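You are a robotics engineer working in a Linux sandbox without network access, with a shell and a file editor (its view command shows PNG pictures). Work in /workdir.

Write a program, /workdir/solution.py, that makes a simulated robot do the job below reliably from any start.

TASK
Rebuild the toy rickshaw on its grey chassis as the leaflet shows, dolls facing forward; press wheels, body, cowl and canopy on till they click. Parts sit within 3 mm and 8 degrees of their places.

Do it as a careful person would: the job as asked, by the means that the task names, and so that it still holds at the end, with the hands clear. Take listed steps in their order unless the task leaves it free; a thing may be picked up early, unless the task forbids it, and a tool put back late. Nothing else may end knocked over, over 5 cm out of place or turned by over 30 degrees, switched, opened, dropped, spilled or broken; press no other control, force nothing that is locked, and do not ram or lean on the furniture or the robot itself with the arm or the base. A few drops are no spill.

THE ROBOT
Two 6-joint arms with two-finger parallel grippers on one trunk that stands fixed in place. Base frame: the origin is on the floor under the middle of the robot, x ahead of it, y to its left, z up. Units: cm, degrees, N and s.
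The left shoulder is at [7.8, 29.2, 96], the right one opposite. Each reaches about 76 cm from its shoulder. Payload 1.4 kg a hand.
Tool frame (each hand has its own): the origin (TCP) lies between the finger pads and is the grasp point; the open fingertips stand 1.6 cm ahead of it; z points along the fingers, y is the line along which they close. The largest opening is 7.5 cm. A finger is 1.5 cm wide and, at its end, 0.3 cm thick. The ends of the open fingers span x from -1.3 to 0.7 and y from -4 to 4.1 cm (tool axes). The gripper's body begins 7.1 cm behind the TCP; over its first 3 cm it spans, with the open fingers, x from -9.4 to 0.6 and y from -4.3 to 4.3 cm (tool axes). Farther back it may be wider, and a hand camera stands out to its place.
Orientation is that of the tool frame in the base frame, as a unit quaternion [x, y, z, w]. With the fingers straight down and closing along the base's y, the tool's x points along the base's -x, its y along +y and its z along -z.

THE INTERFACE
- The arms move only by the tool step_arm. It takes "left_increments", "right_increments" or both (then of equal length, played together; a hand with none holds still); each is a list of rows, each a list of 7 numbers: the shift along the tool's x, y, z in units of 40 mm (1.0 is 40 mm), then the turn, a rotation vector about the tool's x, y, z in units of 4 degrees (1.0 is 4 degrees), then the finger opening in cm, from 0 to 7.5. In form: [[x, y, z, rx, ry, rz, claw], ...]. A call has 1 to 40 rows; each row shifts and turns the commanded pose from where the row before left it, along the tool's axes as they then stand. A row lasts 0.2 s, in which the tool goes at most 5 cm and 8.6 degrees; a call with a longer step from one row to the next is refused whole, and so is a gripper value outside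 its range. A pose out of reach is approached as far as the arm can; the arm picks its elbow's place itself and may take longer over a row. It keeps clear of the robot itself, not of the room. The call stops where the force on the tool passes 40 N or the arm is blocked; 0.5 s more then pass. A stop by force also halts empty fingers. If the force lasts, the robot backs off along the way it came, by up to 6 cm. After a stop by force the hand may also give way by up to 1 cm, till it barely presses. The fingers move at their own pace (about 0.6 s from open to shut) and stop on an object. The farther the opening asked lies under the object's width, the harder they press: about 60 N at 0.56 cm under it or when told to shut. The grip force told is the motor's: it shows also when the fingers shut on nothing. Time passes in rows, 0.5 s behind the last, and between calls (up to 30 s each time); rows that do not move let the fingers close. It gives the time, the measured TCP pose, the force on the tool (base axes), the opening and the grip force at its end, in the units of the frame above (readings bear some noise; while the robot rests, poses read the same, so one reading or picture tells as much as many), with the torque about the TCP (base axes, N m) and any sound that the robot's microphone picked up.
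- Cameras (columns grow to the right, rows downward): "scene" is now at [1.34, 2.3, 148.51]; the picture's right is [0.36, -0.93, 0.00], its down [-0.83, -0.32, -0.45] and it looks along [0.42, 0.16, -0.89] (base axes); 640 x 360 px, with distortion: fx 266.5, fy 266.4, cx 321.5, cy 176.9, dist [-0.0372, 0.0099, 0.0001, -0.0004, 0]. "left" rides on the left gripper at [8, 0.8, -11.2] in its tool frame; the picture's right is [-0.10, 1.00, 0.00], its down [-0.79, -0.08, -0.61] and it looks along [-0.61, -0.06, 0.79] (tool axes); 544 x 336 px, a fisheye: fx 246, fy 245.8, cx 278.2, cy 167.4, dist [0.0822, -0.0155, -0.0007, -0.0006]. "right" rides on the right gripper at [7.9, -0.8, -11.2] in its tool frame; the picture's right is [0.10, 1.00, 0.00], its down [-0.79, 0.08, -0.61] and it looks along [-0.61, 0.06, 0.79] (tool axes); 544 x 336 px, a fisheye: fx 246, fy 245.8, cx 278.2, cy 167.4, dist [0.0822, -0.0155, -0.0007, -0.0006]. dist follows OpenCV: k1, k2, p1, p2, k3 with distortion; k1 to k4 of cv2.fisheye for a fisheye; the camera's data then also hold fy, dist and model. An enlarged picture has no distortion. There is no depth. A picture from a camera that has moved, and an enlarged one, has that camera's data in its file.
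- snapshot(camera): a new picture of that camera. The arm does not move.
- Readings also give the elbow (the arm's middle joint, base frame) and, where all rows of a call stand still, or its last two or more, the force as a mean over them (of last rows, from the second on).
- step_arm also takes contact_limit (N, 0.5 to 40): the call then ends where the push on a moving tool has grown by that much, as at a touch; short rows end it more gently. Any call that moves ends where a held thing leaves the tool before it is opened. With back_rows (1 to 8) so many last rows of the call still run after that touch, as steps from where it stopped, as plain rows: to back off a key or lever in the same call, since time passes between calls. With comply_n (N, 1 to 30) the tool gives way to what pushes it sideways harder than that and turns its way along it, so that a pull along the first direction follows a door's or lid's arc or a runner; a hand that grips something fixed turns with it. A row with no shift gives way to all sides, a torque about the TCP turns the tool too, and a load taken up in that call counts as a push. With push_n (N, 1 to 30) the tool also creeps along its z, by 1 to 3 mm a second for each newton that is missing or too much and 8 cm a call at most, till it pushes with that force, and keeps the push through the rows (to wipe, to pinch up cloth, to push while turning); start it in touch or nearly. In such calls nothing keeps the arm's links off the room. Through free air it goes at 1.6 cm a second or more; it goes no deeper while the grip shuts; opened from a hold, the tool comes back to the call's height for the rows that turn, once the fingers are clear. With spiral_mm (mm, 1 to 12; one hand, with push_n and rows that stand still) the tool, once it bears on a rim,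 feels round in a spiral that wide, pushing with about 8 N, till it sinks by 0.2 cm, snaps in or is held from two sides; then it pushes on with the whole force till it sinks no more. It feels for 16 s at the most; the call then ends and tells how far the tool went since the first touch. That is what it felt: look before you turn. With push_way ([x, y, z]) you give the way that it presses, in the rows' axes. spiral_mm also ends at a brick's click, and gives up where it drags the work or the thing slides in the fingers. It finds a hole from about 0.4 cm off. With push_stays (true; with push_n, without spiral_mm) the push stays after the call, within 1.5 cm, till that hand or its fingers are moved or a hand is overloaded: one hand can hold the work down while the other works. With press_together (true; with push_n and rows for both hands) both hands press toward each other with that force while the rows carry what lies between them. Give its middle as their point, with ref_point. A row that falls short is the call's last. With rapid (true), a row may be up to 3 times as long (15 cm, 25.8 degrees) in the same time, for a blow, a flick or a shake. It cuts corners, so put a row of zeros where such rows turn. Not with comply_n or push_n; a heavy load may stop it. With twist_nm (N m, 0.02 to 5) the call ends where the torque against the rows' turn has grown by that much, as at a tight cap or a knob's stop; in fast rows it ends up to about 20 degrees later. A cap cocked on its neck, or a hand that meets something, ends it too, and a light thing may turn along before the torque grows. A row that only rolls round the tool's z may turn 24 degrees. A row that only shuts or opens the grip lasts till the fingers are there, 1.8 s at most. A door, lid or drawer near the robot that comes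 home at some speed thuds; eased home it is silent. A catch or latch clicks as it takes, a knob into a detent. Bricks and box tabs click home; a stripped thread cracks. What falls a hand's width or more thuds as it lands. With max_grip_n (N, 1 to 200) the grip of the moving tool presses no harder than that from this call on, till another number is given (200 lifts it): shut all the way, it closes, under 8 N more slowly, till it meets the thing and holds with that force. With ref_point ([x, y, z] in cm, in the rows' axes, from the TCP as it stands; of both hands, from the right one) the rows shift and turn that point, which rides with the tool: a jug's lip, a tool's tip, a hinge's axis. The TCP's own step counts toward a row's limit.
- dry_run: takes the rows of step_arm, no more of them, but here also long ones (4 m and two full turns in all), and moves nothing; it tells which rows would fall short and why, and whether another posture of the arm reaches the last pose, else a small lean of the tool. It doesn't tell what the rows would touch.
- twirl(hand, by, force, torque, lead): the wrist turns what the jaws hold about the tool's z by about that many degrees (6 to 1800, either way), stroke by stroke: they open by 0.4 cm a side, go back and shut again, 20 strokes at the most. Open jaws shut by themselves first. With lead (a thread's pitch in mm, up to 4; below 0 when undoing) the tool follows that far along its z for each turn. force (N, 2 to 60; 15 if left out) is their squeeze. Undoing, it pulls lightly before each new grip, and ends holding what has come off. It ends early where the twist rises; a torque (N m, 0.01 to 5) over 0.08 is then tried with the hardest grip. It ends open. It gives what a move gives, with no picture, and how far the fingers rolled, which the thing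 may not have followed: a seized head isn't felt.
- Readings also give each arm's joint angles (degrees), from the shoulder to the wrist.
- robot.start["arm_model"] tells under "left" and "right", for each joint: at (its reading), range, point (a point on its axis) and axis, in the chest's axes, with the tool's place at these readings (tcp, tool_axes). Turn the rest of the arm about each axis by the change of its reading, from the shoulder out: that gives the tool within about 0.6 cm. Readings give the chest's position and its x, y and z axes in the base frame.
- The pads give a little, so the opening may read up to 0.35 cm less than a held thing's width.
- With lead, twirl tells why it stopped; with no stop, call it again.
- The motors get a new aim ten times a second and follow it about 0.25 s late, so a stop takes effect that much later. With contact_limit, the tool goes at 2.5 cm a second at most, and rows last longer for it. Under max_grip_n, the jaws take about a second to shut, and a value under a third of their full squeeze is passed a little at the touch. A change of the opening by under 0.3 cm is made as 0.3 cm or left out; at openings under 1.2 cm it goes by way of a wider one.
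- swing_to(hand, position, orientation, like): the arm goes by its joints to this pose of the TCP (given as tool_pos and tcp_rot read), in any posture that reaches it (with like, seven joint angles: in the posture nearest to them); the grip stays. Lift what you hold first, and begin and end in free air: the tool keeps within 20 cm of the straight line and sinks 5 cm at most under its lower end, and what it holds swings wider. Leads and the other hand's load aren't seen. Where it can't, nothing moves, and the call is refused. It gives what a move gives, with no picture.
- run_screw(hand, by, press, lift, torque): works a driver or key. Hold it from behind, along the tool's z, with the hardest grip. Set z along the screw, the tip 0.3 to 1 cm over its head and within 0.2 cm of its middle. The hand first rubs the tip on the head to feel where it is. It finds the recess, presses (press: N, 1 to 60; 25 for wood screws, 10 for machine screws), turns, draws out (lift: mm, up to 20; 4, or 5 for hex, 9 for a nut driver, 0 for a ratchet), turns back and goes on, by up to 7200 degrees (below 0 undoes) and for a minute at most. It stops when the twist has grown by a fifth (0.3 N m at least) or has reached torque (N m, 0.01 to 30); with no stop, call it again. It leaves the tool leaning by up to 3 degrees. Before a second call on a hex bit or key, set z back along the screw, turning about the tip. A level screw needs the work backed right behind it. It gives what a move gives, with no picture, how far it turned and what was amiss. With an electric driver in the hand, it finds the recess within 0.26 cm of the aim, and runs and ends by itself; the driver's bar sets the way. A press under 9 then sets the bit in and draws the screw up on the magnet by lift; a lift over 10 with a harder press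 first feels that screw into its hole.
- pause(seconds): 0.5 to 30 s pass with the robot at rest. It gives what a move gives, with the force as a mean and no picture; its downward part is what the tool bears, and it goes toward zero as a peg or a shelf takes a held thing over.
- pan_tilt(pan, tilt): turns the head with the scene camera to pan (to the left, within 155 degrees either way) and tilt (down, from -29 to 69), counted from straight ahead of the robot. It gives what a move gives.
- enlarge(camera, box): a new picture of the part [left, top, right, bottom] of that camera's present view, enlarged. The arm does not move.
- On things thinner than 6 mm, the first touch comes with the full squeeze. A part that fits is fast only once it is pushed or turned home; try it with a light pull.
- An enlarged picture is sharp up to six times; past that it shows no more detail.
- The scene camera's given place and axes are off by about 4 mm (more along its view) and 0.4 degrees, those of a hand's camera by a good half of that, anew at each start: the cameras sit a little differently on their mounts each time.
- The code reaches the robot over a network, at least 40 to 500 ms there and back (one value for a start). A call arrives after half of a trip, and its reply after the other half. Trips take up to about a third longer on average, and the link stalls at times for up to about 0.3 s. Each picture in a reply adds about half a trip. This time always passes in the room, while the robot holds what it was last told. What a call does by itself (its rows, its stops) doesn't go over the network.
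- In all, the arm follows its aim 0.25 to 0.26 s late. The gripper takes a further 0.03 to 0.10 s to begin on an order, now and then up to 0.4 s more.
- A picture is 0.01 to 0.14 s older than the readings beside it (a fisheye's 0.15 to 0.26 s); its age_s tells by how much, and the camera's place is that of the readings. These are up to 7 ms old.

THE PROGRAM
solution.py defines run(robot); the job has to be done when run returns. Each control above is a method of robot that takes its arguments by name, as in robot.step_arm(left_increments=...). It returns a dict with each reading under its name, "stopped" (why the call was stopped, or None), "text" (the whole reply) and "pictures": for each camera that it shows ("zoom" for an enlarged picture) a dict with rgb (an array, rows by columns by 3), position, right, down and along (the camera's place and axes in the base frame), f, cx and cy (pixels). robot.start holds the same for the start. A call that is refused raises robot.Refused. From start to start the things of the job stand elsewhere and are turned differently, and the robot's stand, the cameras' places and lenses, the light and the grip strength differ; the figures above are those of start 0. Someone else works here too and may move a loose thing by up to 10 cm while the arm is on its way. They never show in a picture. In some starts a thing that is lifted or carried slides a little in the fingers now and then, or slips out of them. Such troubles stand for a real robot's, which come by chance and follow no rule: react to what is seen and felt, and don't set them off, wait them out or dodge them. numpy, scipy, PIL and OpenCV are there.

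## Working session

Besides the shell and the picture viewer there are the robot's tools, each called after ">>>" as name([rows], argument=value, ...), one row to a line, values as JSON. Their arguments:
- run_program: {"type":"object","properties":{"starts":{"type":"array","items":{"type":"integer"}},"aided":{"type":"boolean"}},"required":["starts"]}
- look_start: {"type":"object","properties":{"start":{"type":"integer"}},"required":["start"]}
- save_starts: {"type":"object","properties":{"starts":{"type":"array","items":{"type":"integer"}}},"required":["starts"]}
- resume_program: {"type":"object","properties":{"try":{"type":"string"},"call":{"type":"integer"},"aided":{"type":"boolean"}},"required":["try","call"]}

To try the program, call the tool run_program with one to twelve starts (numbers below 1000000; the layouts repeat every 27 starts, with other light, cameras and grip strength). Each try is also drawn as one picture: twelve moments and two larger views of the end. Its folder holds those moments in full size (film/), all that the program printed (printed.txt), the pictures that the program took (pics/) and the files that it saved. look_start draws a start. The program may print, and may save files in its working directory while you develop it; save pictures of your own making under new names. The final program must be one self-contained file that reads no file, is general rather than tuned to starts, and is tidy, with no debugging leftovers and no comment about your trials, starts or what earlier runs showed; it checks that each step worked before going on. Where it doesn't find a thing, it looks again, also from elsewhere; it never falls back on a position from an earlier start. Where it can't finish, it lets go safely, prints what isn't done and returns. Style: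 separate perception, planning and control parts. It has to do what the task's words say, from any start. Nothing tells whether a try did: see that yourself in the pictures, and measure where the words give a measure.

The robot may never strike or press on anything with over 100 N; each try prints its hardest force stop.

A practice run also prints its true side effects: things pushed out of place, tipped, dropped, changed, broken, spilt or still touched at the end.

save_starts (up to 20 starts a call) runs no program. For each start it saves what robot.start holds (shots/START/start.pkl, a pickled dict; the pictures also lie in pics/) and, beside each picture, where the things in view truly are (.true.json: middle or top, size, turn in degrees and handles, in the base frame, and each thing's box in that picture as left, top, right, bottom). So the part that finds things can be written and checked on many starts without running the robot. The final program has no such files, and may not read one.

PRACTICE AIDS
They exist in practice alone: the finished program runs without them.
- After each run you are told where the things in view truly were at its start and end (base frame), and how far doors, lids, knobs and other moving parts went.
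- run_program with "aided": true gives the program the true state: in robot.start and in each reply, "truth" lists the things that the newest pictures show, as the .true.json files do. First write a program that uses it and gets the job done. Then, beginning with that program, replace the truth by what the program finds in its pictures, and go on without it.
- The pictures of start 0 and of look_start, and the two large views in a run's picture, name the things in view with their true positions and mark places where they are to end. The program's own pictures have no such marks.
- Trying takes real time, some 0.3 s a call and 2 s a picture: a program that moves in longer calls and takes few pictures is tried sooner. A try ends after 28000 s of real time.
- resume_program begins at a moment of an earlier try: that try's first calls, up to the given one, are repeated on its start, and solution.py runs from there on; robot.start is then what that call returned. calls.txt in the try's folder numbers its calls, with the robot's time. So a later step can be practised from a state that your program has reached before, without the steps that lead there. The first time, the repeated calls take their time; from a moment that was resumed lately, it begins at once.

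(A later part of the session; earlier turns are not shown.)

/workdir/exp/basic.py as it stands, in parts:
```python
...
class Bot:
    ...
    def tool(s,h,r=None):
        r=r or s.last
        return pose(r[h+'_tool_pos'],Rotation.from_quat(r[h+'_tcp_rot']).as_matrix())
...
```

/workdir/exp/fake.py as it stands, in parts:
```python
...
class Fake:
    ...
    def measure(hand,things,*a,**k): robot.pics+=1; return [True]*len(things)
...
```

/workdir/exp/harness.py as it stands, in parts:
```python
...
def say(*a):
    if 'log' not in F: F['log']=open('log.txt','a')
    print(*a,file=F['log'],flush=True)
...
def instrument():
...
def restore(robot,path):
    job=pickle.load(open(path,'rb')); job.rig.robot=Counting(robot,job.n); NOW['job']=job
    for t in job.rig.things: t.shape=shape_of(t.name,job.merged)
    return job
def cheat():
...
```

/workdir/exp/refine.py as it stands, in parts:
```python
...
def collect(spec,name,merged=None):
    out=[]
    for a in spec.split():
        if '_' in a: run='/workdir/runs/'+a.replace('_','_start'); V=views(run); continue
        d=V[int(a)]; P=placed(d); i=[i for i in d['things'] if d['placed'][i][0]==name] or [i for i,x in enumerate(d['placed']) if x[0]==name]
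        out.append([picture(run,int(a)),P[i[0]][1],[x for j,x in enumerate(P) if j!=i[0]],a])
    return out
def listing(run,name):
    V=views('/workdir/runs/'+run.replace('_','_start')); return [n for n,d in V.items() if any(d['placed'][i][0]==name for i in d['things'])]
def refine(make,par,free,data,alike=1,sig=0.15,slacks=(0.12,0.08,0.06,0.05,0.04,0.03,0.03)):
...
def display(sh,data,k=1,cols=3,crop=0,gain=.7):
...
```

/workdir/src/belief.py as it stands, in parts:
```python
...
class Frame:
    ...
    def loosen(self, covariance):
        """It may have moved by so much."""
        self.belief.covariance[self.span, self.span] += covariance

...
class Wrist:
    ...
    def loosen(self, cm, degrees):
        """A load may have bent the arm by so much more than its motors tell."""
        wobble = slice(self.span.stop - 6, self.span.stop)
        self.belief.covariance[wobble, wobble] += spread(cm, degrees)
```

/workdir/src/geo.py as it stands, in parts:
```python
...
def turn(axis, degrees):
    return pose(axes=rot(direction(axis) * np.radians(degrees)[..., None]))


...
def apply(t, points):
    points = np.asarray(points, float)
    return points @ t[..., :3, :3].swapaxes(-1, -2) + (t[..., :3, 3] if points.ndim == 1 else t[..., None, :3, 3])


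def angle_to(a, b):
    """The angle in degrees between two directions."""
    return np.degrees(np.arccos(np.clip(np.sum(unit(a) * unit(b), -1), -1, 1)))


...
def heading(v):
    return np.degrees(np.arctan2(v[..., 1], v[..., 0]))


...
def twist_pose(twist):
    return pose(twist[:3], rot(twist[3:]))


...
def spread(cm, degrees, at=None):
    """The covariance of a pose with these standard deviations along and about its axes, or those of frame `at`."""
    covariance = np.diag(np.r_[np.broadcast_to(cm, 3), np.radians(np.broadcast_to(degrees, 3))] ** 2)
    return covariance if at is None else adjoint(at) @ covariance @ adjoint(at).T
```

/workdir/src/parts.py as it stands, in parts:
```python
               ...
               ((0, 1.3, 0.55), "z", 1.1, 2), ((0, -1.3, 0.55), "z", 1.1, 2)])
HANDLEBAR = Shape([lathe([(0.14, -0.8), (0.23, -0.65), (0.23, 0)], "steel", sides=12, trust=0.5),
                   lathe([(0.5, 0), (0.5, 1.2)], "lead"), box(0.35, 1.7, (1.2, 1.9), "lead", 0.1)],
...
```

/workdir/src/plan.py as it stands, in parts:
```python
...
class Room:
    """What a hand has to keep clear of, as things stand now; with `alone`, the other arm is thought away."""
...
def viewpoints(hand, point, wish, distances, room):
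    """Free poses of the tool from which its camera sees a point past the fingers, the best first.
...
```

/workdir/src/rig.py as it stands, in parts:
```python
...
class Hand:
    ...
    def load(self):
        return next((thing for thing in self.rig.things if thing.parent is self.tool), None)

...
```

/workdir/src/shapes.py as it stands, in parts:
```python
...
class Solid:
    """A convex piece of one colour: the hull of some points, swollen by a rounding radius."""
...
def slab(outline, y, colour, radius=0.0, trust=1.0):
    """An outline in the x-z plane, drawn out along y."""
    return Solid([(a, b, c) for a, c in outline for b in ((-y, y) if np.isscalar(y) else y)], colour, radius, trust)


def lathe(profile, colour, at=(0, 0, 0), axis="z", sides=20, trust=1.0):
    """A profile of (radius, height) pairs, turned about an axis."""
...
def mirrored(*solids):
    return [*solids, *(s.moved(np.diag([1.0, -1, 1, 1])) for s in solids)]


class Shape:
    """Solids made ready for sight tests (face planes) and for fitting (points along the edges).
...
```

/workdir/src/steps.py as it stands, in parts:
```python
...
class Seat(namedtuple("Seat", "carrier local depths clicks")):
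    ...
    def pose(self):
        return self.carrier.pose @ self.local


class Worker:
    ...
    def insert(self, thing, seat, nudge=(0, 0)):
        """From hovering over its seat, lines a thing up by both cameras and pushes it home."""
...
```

View /tmp/a.png

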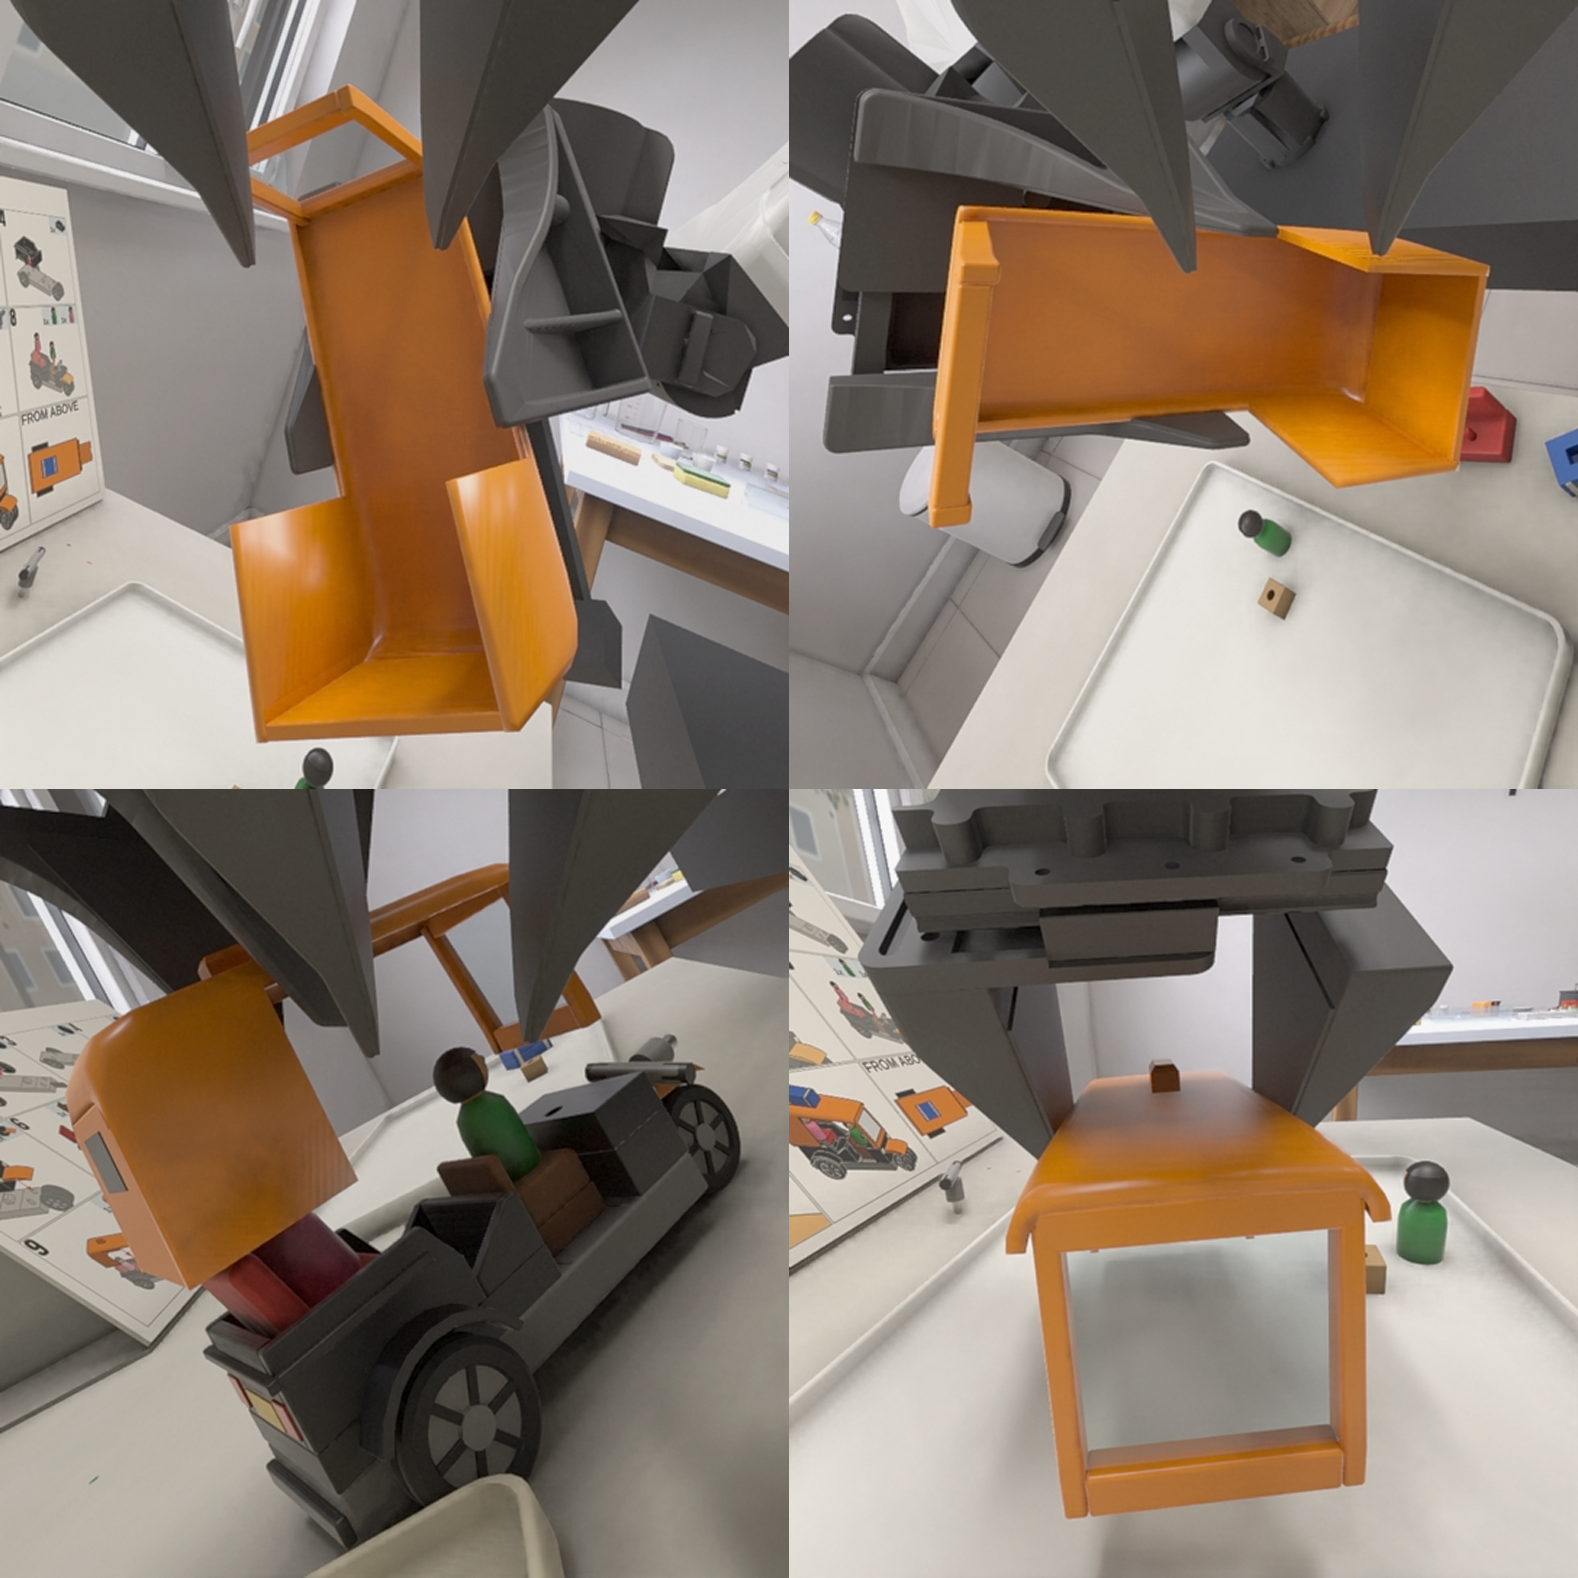

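```bash
cd /workdir && python - <<'E'
import re
s=open('src/parts.py').read()
a=s.index('HANDLEBAR = '); b=s.index('DOLLS = ')
s=s[:a]+'''HANDLEBAR = Shape([lathe([(0.15, -0.9), (0.235, -0.77), (0.235, 0)], "steel", sides=12, trust=0.5),
                   lathe([(0.48, 0), (0.48, 1.19)], "lead"), lathe([(0.315, -1.7), (0.315, 1.7)], "lead", (0, 0, 1.47), "y", 12)],
                  [*(((x, 0, 1.47), "y", 3.4, 0.5 + 5 * abs(x)) for x in (-0.15, 0, 0.15)), ((0, 0, 1.5), "x", 0.62, 1.5),
                   ((0, 0, 0.65), "x", 0.96, 0), ((0, 0, 0.55), "y", 0.96, 1.5), ((0, 0, 0.44), "z", 2.68, 3),
                   *(((0, y, 1.47), "z", 0.62, abs(y)) for y in (-1.5, -1.15, 1.15, 1.5))], alike=2)
'''+s[b:]
open('src/parts.py','w').write(s)
E
cat > exp/orbit.py <<'E'
from harness import *
def orbit(job,th,views,dist=(15,18,22),radius=None):
    rig,W=job.rig,job.worker
    yaw=heading(th.pose[:3,0])
    for az,dip in views:
        w=(turn('z',az+yaw)@turn('y',90+dip))[:3,2]; best=[]
        for h in rig.hands:
            g=next(viewpoints(h,th.middle,lambda s:(angle_to(s,w)/8)**2,dist,Room(h,alone=True)),None)
            if g is not None: best.append((angle_to(th.middle-apply(g,h.camera.local[:3,3]),w),h.side,h,g))
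        if not best or min(best)[0]>30: continue
        _,_,h,g=min(best)
        try: W.go(h,g,still=2)
        except Trouble as t: say('TROUBLE',t); continue
        h.tool.loosen(.15,.5)
        job.eyes.measure(h,[th],radius=radius or th.shape.reach+.7)
RING=[(0,85),*((a,20) for a in range(0,360,45)),*((a,50) for a in range(45,360,90))]
def main(robot,state,names):
    instrument(); cheat(); job=restore(robot,state)
    for n in names:
        th=job.wheels[0] if n=='wheel' else job.parts[n] if n in job.parts else [t for t in job.rig.things if t.name==n][0]
        orbit(job,th,RING,(15,18,22) if th.shape.reach<6 else (19,22,26) if th.shape.reach<12 else (30,34))
E
cat > solution.py <<'E'
import sys
sys.path.insert(0, '/workdir/exp')
import orbit


def run(robot):
    orbit.main(robot,'/workdir/runs/013_start11/state_410.pkl',['chassis','canopy','bench','suitcase','passenger','driver','handlebar','white'])
E
```

```text
(no output)
```

>>> resume_program(try="013_start11", call=410, aided=true)

```text
start 11: the program ran to its end; ended at 975 s after 198 calls; force stops 0; side effects: none; picture: runs/015_start11/film.png
truly, at the start (base frame, cm): rickshaw chassis middle [48.7, 5.6, 75.0], turned -26.0 degrees; rear bench middle [50.5, 34.2, 76.4], turned -81.0 degrees; passenger doll middle [51.7, 26.3, 76.4], turned -81.0 degrees; driver seat middle [37.2, -8.7, 76.0], turned -93.0 degrees; driver doll middle [33.5, -24.5, 76.4], turned -76.0 degrees; handlebar middle [57.1, -30.1, 75.3], turned 20.0 degrees; toy suitcase middle [37.1, -31.6, 75.2], turned -151.0 degrees; rickshaw wheel middle [38.8, 44.1, 74.9], turned -81.0 degrees; rickshaw wheel middle [39.9, 37.2, 74.9], turned -81.0 degrees; rickshaw wheel middle [41.0, 30.2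, 74.9], turned -81.0 degrees; rickshaw wheel middle [42.1, 23.3, 74.9], turned -81.0 degrees; rear body middle [49.0, 43.8, 76.0], turned -81.0 degrees; front cowl middle [47.4, -10.5, 75.7], turned -93.0 degrees; rickshaw canopy middle [46.5, -26.1, 77.6], turned -93.0 degrees; white parts tray middle [41.8, -20.1, 74.8], turned -93.0 degrees; cream parts tray middle [46.2, 34.6, 74.7], turned -81.0 degrees
truly, at the end (base frame, cm): rickshaw chassis middle [33.9, 6.2, 76.0], turned -179.0 degrees; rear bench middle [50.5, 34.2, 76.4], turned -81.0 degrees; passenger doll middle [51.7, 26.3, 76.4], turned -81.0 degrees; driver seat middle [32.8, 6.2, 77.8], turned -177.0 degrees; driver doll middle [33.5, -24.5, 76.4], turned -76.0 degrees; handlebar middle [57.1, -30.1, 75.3], turned 20.0 degrees; toy suitcase middle [37.1, -31.6, 75.2], turned -151.0 degrees; rickshaw wheel middle [26.9, 7.0, 75.7], turned 2.0 degrees; rickshaw wheel middle [26.9, 5.1, 75.7], turned -176.0 degrees; rickshaw wheel middle [38.6, 9.4, 75.7], turned 1.0 degrees; rickshaw wheel middle [38.8, 3.3, 75.7], turned 2.0 degrees; rear body middle [38.1, 6.3, 77.8], turned -178.0 degrees; front cowl middle [28.5, 6.1, 77.6], turned -179.0 degrees; rickshaw canopy middle [46.5, -26.1, 77.6], turned -93.0 degrees; white parts tray middle [41.8, -20.1, 74.8], turned -93.0 degrees; rickshaw leaflet middle [70.9, -25.9, 87.3], turned -88.0 degrees
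```

```bash
cd /workdir && cat > solution.py <<'E'
import sys
sys.path.insert(0, '/workdir/exp')
import orbit


def run(robot):
    orbit.main(robot,'/workdir/runs/013_start11/state_2.pkl',['chassis','wheel','body','cowl','seat','cream'])
E
python - <<'E' && echo ok
import sys; sys.path.insert(0,'exp')
from refine import *
for n in ['chassis','canopy','bench','suitcase','passenger','driver','handlebar','white']: print(n,listing('015_11',n))
d=collect('015_11 '+' '.join(map(str,listing('015_11','canopy'))),'canopy')
display(CANOPY,d,crop=400,cols=4,gain=.7)
E
```

```text
chassis [413, 415, 417, 419, 421, 424, 426, 428, 431, 433, 435, 438]
canopy [440, 443, 445, 447, 450, 452, 454, 456, 458, 460, 462]
bench [464, 466, 468, 470, 473, 476, 479, 481, 483, 485]
suitcase [487, 489, 492, 494, 496, 500, 502, 504, 507, 510, 512]
passenger [514, 516, 518, 520, 522, 525, 527, 529, 532, 535, 537, 540]
driver [542, 544, 546, 548, 550, 552, 555, 557, 560, 562, 564, 567]
handlebar [569, 571, 573, 575, 578, 580, 582, 584]
white [586, 588, 590, 592, 594, 596, 598, 600, 602, 604, 606, 608]
ok
```

View /tmp/a.png

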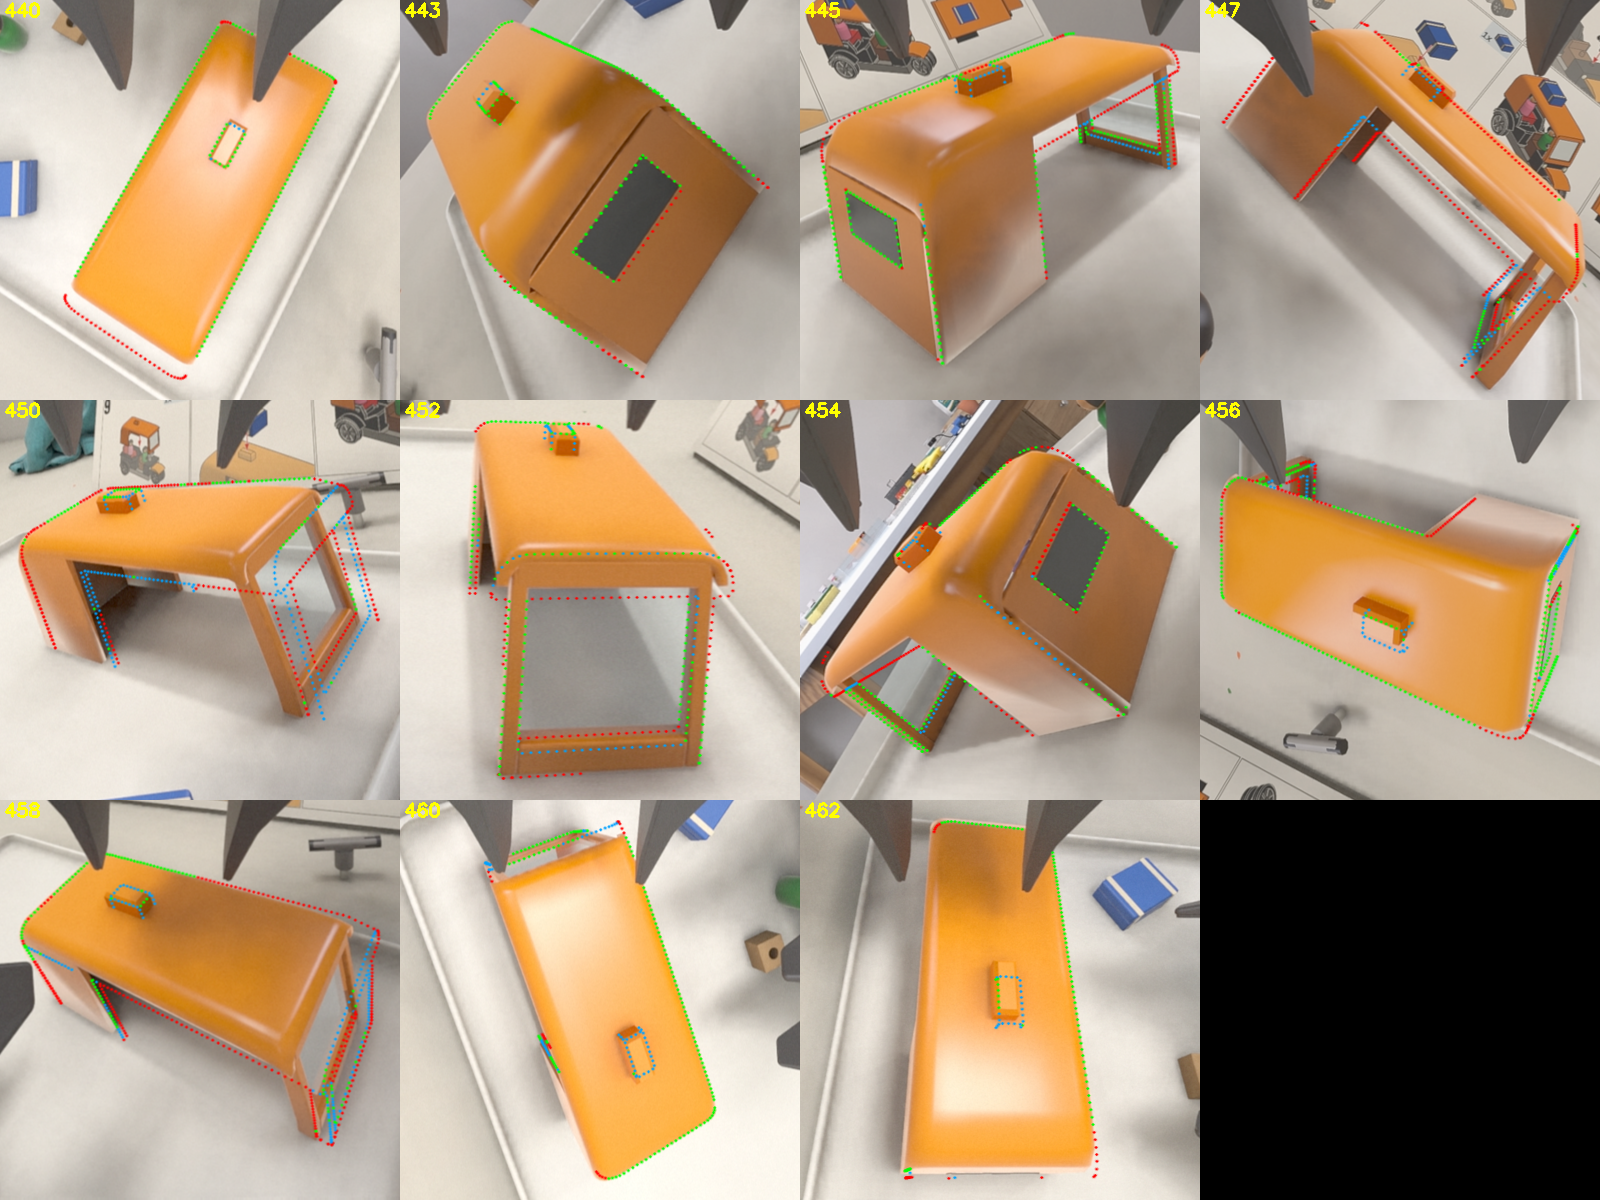

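>>> resume_program(try="013_start11", call=2, aided=true)

```text
start 11: the program ran to its end; ended at 368 s after 158 calls; force stops 0; side effects: none; picture: runs/016_start11/film.png
truly, at the start (base frame, cm): rickshaw chassis middle [48.7, 5.6, 75.0], turned -26.0 degrees; rear bench middle [50.5, 34.2, 76.4], turned -81.0 degrees; passenger doll middle [51.7, 26.3, 76.4], turned -81.0 degrees; driver seat middle [37.2, -8.7, 76.0], turned -93.0 degrees; driver doll middle [33.5, -24.5, 76.4], turned -76.0 degrees; handlebar middle [57.1, -30.1, 75.3], turned 20.0 degrees; toy suitcase middle [37.1, -31.6, 75.2], turned -151.0 degrees; rickshaw wheel middle [38.8, 44.1, 74.9], turned -81.0 degrees; rickshaw wheel middle [39.9, 37.2, 74.9], turned -81.0 degrees; rickshaw wheel middle [41.0, 30.2, 74.9], turned -81.0 degrees; rickshaw wheel middle [42.1, 23.3, 74.9], turned -81.0 degrees; rear body middle [49.0, 43.8, 76.0], turned -81.0 degrees; front cowl middle [47.4, -10.5, 75.7], turned -93.0 degrees; rickshaw canopy middle [46.5, -26.1, 77.6], turned -93.0 degrees; white parts tray middle [41.8, -20.1, 74.8], turned -93.0 degrees; cream parts tray middle [46.2, 34.6, 74.7], turned -81.0 degrees
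truly, at the end (base frame, cm): rickshaw chassis middle [48.7, 5.6, 75.0], turned -26.0 degrees; rear bench middle [50.5, 34.2, 76.4], turned -81.0 degrees; passenger doll middle [51.7, 26.3, 76.4], turned -81.0 degrees; driver seat middle [35.5, -17.3, 76.0], turned -92.0 degrees; driver doll middle [33.5, -24.5, 76.4], turned -76.0 degrees; handlebar middle [57.1, -30.1, 75.3], turned 20.0 degrees; toy suitcase middle [37.1, -31.6, 75.2], turned -151.0 degrees; rickshaw wheel middle [38.8, 44.1, 74.9], turned -81.0 degrees; rickshaw wheel middle [39.9, 37.2, 74.9], turned -81.0 degrees; rickshaw wheel middle [41.0, 30.2, 74.9], turned -81.0 degrees; rickshaw wheel middle [42.1, 23.3, 74.9], turned -81.0 degrees; rear body middle [49.0, 43.8, 76.0], turned -81.0 degrees; front cowl middle [47.4, -10.5, 75.7], turned -93.0 degrees; rickshaw canopy middle [46.5, -26.1, 77.6], turned -93.0 degrees; cream parts tray middle [46.2, 34.6, 74.7], turned -81.0 degrees; teal painting t-shirt middle [81.3, 17.0, 77.7], its own corners (two of the hem, then the upper outer ends) [[73.3, 17.1, 74.2], [80.7, 18.2, 74.1], [86.2, 7.7, 74.1], [75.9, 25.3, 74.1]], the middle of its top edge [89.7, 15.7, 74.5], 19% lying open
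```

```bash
cd /workdir && cat > /tmp/ca.py <<'E'
import sys; sys.path.insert(0,'/workdir/exp')
from refine import *
Q=np.radians(np.linspace(0,90,6))
def make(w,zs,zt,ry,rz,rx,zr,xf,xe,zf,xw,xp,xt,pw,py,pyi,zsill,zh,k0,k1,ky,kz,wy,wz0,wz1,t,wf):
    def rib(x,top,half=w): return [(x,s*y,z) for s in(-1,1) for y,z in zip(half-ry+ry*np.cos(Q),top-rz+rz*np.sin(Q))]
    roof=Solid([*(p for a in Q for p in rib(-6.6+rx-rx*np.cos(a),zr+(zt-zr)*np.sin(a))),*rib(xf,zt),*rib(xe,zf,wf)],'orange')
    sl=lambda z:xp+(xt-xp)*z/5
    post=lambda z0,z1:[(sl(z)-d,z) for z in(z0,z1) for d in(0,pw)]
    return [roof,box((-6.6,-6.6+t),w-t,(0,zr-.3),'orange'),slab(post(0,zsill),pyi,'orange'),slab(post(zh,5.2),pyi,'orange'),
      Solid([*box((k0,k1),ky,(zt,kz-.15),'orange').points,*box((k0+.15,k1-.15),ky-.15,(zt,kz),'orange').points],'orange'),box((-6.62,-6.6),wy,(wz0,wz1),'lead'),
      *mirrored(box((-6.6,xw),(w-t,w),(0,zs),'orange'),slab(post(0,5.2),(pyi,py),'orange'))]
par=dict(w=2.85,zs=4.9,zt=5.8,ry=.8,rz=.85,rx=1.2,zr=5.0,xf=5.3,xe=6.1,zf=5.5,xw=-2.5,xp=6.6,xt=6.0,pw=.5,py=2.45,pyi=2.05,zsill=.6,zh=4.4,k0=-2.68,k1=-1.12,ky=.4,kz=6.4,wy=1.41,wz0=2.28,wz1=3.76,t=.25,wf=2.85)
d=collect('015_11 '+' '.join(map(str,listing('015_11','canopy')))+' 014_11 595 599 623 593 013_11 1050','canopy')
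for x in d:
    sh=Shape(make(**par)); best=None
    fs=[Fit(x[0],sh,x[1]@twist_pose(np.random.default_rng(i).normal(0,1,6)*[.3,.3,.3,.03,.03,.03]*(i>0)),spread(.3,3),x[2]) for i in range(8)]
    x[1]=max(fs,key=lambda f:f.agreement).pose
free='zs zt ry rz rx zr xf xe zf xw xt pw py pyi zsill zh k0 k1 ky wy wz0 wz1 wf'
sh=refine(make,par,free,d,slacks=(.25,.2,.15,.12,.1,.08,.06,.05,.04,.03,.03),sig=.3)
pickle.dump((par,[x[1] for x in d]),open('/tmp/ca.pkl','wb'))
display(sh,d,crop=400,cols=4,gain=.7)
E
python /tmp/ca.py && echo ok
```

```text
[0.94, 0.89, 0.73, 0.73, 0.74, 0.7, 0.74, 0.6, 0.59, 0.61, 0.93, 0.84, 0.75, 0.92, 0.88, 0.81] mean 0.775
zs=5.091(0.04) zt=5.608(0.02) ry=0.887(0.12) rz=0.566(0.03) rx=1.352(0.28) zr=5.329(0.04) xf=5.048(0.20) xe=6.116(0.02) zf=5.400(0.03) xw=-2.547(0.01) xt=6.048(0.02) pw=0.528(0.01) py=2.505(0.01) pyi=2.132(0.01) zsill=0.679(0.02) zh=4.508(0.02) k0=-2.645(0.04) k1=-0.855(0.05) ky=0.394(0.02) wy=1.408(0.02) wz0=2.176(0.03) wz1=3.581(0.03) wf=2.861(0.01)
ok
```

View /tmp/a.png

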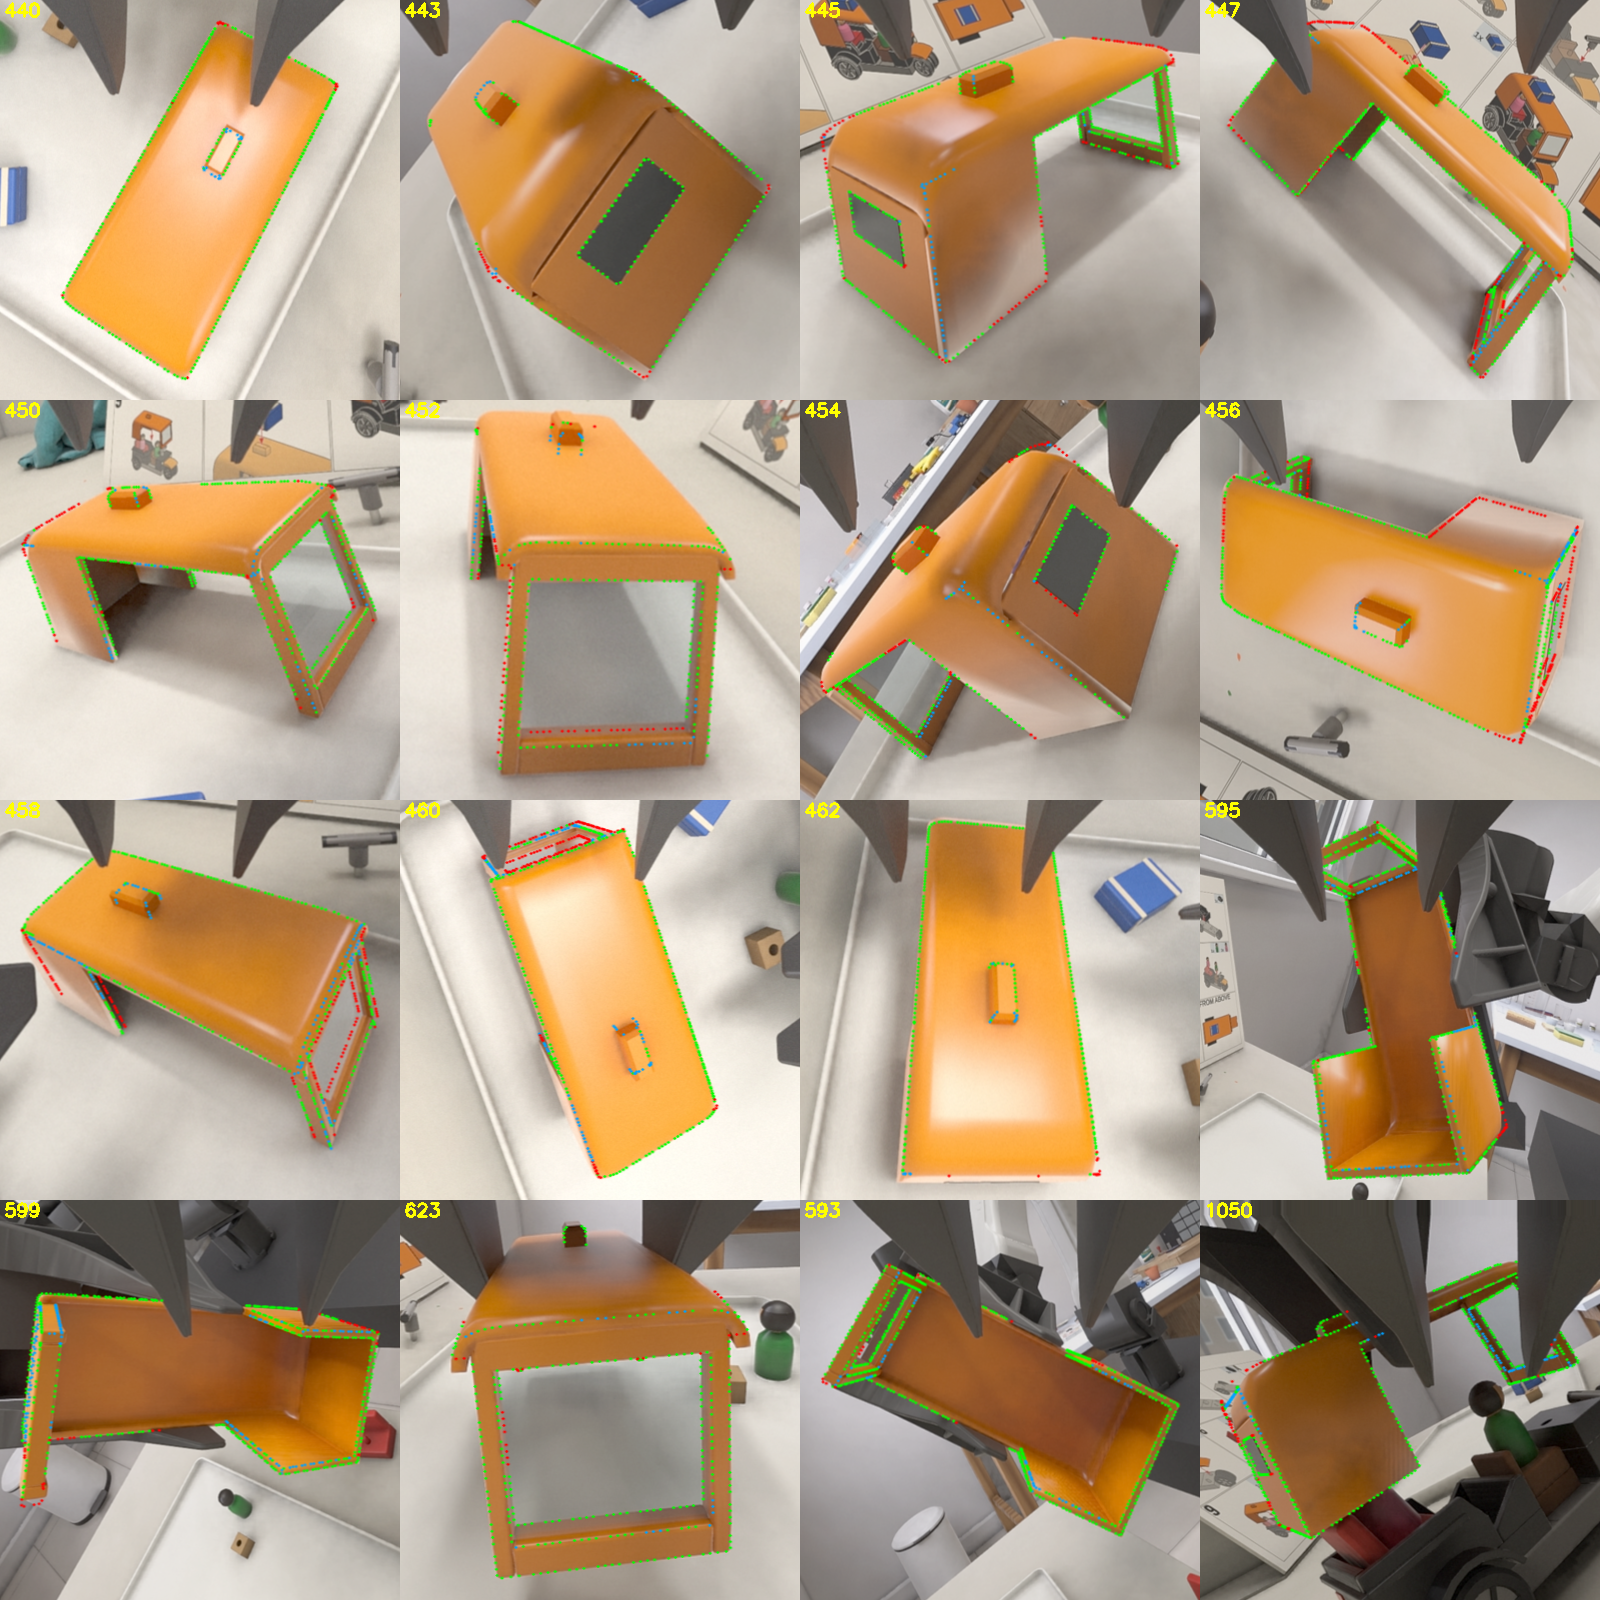

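```bash
cd /workdir && cat > /tmp/ca2.py <<'E'
import sys; sys.path.insert(0,'/workdir/exp')
from refine import *
Q=np.radians(np.linspace(0,90,6))
def make(w,zs,zt,ry,rz,rx,zr,xf,xe,zf,xw,xp,xt,pw,py,pyi,zsill,zh,k0,k1,ky,kz,wy,wz0,wz1,t,zsf,zw,xr):
    def rib(x,top,low): return [(x,s*y,z) for s in(-1,1) for y,z in [(w,low),*zip(w-ry+ry*np.cos(Q),top-rz+rz*np.sin(Q))]]
    rear=Solid([*(p for a in Q for p in rib(xr+rx-rx*np.cos(a),zr+(zt-zr)*np.sin(a),zw)),*rib(xw,zt,zw)],'orange')
    roof=Solid([*rib(xw,zt,zs),*rib(xf,zt,zs),*rib(xe,zf,zsf)],'orange')
    sl=lambda z:xp+(xt-xp)*z/5
    post=lambda z0,z1:[(sl(z)-d,z) for z in(z0,z1) for d in(0,pw)]
    return [rear,roof,box((-6.6,-6.6+t),w-t,(0,zw),'orange'),slab(post(0,zsill),pyi,'orange'),slab(post(zh,5.0),pyi,'orange'),
      Solid([*box((k0,k1),ky,(zt,kz-.15),'orange').points,*box((k0+.15,k1-.15),ky-.15,(zt,kz),'orange').points],'orange'),box((-6.62,-6.6),wy,(wz0,wz1),'lead'),
      *mirrored(box((-6.6,xw),(w-t,w),(0,zw),'orange'),slab(post(0,5.0),(pyi,py),'orange'))]
par,T=pickle.load(open('/tmp/ca.pkl','rb')); par.pop('wf'); par.update(zs=4.95,zsf=4.7,zw=4.0,zr=4.8,rz=.6,rx=1.3,xr=-6.6,zt=5.62)
d=collect('015_11 '+' '.join(map(str,listing('015_11','canopy')))+' 014_11 595 599 623 593 013_11 1050','canopy')
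for x,t in zip(d,T): x[1]=t
free='zs zt ry rz rx zr xf xe zf xw xt pw py pyi zsill zh k0 k1 ky wy wz0 wz1 zsf'
sh=refine(make,par,free,d,slacks=(.25,.2,.15,.12,.1,.08,.06,.05,.04,.03,.03),sig=.3)
pickle.dump((par,[x[1] for x in d]),open('/tmp/ca2.pkl','wb'))
display(sh,[d[i] for i in (1,2,3,4,5,6,8,13,15)],crop=520,cols=3,gain=.8)
E
python /tmp/ca2.py && echo ok
```

```text
[0.98, 0.95, 0.8, 0.74, 0.81, 0.83, 0.8, 0.71, 0.72, 0.76, 0.97, 0.84, 0.76, 0.91, 0.86, 0.87] mean 0.832
zs=4.819(0.03) zt=5.616(0.02) ry=0.874(0.09) rz=0.692(0.03) rx=1.466(0.14) zr=4.540(0.10) xf=4.890(0.21) xe=6.169(0.02) zf=5.431(0.02) xw=-2.547(0.01) xt=6.064(0.02) pw=0.542(0.01) py=2.499(0.01) pyi=2.132(0.01) zsill=0.674(0.02) zh=4.516(0.02) k0=-2.650(0.04) k1=-0.849(0.04) ky=0.394(0.02) wy=1.399(0.02) wz0=2.165(0.02) wz1=3.567(0.03) zsf=4.689(0.17)
ok
```

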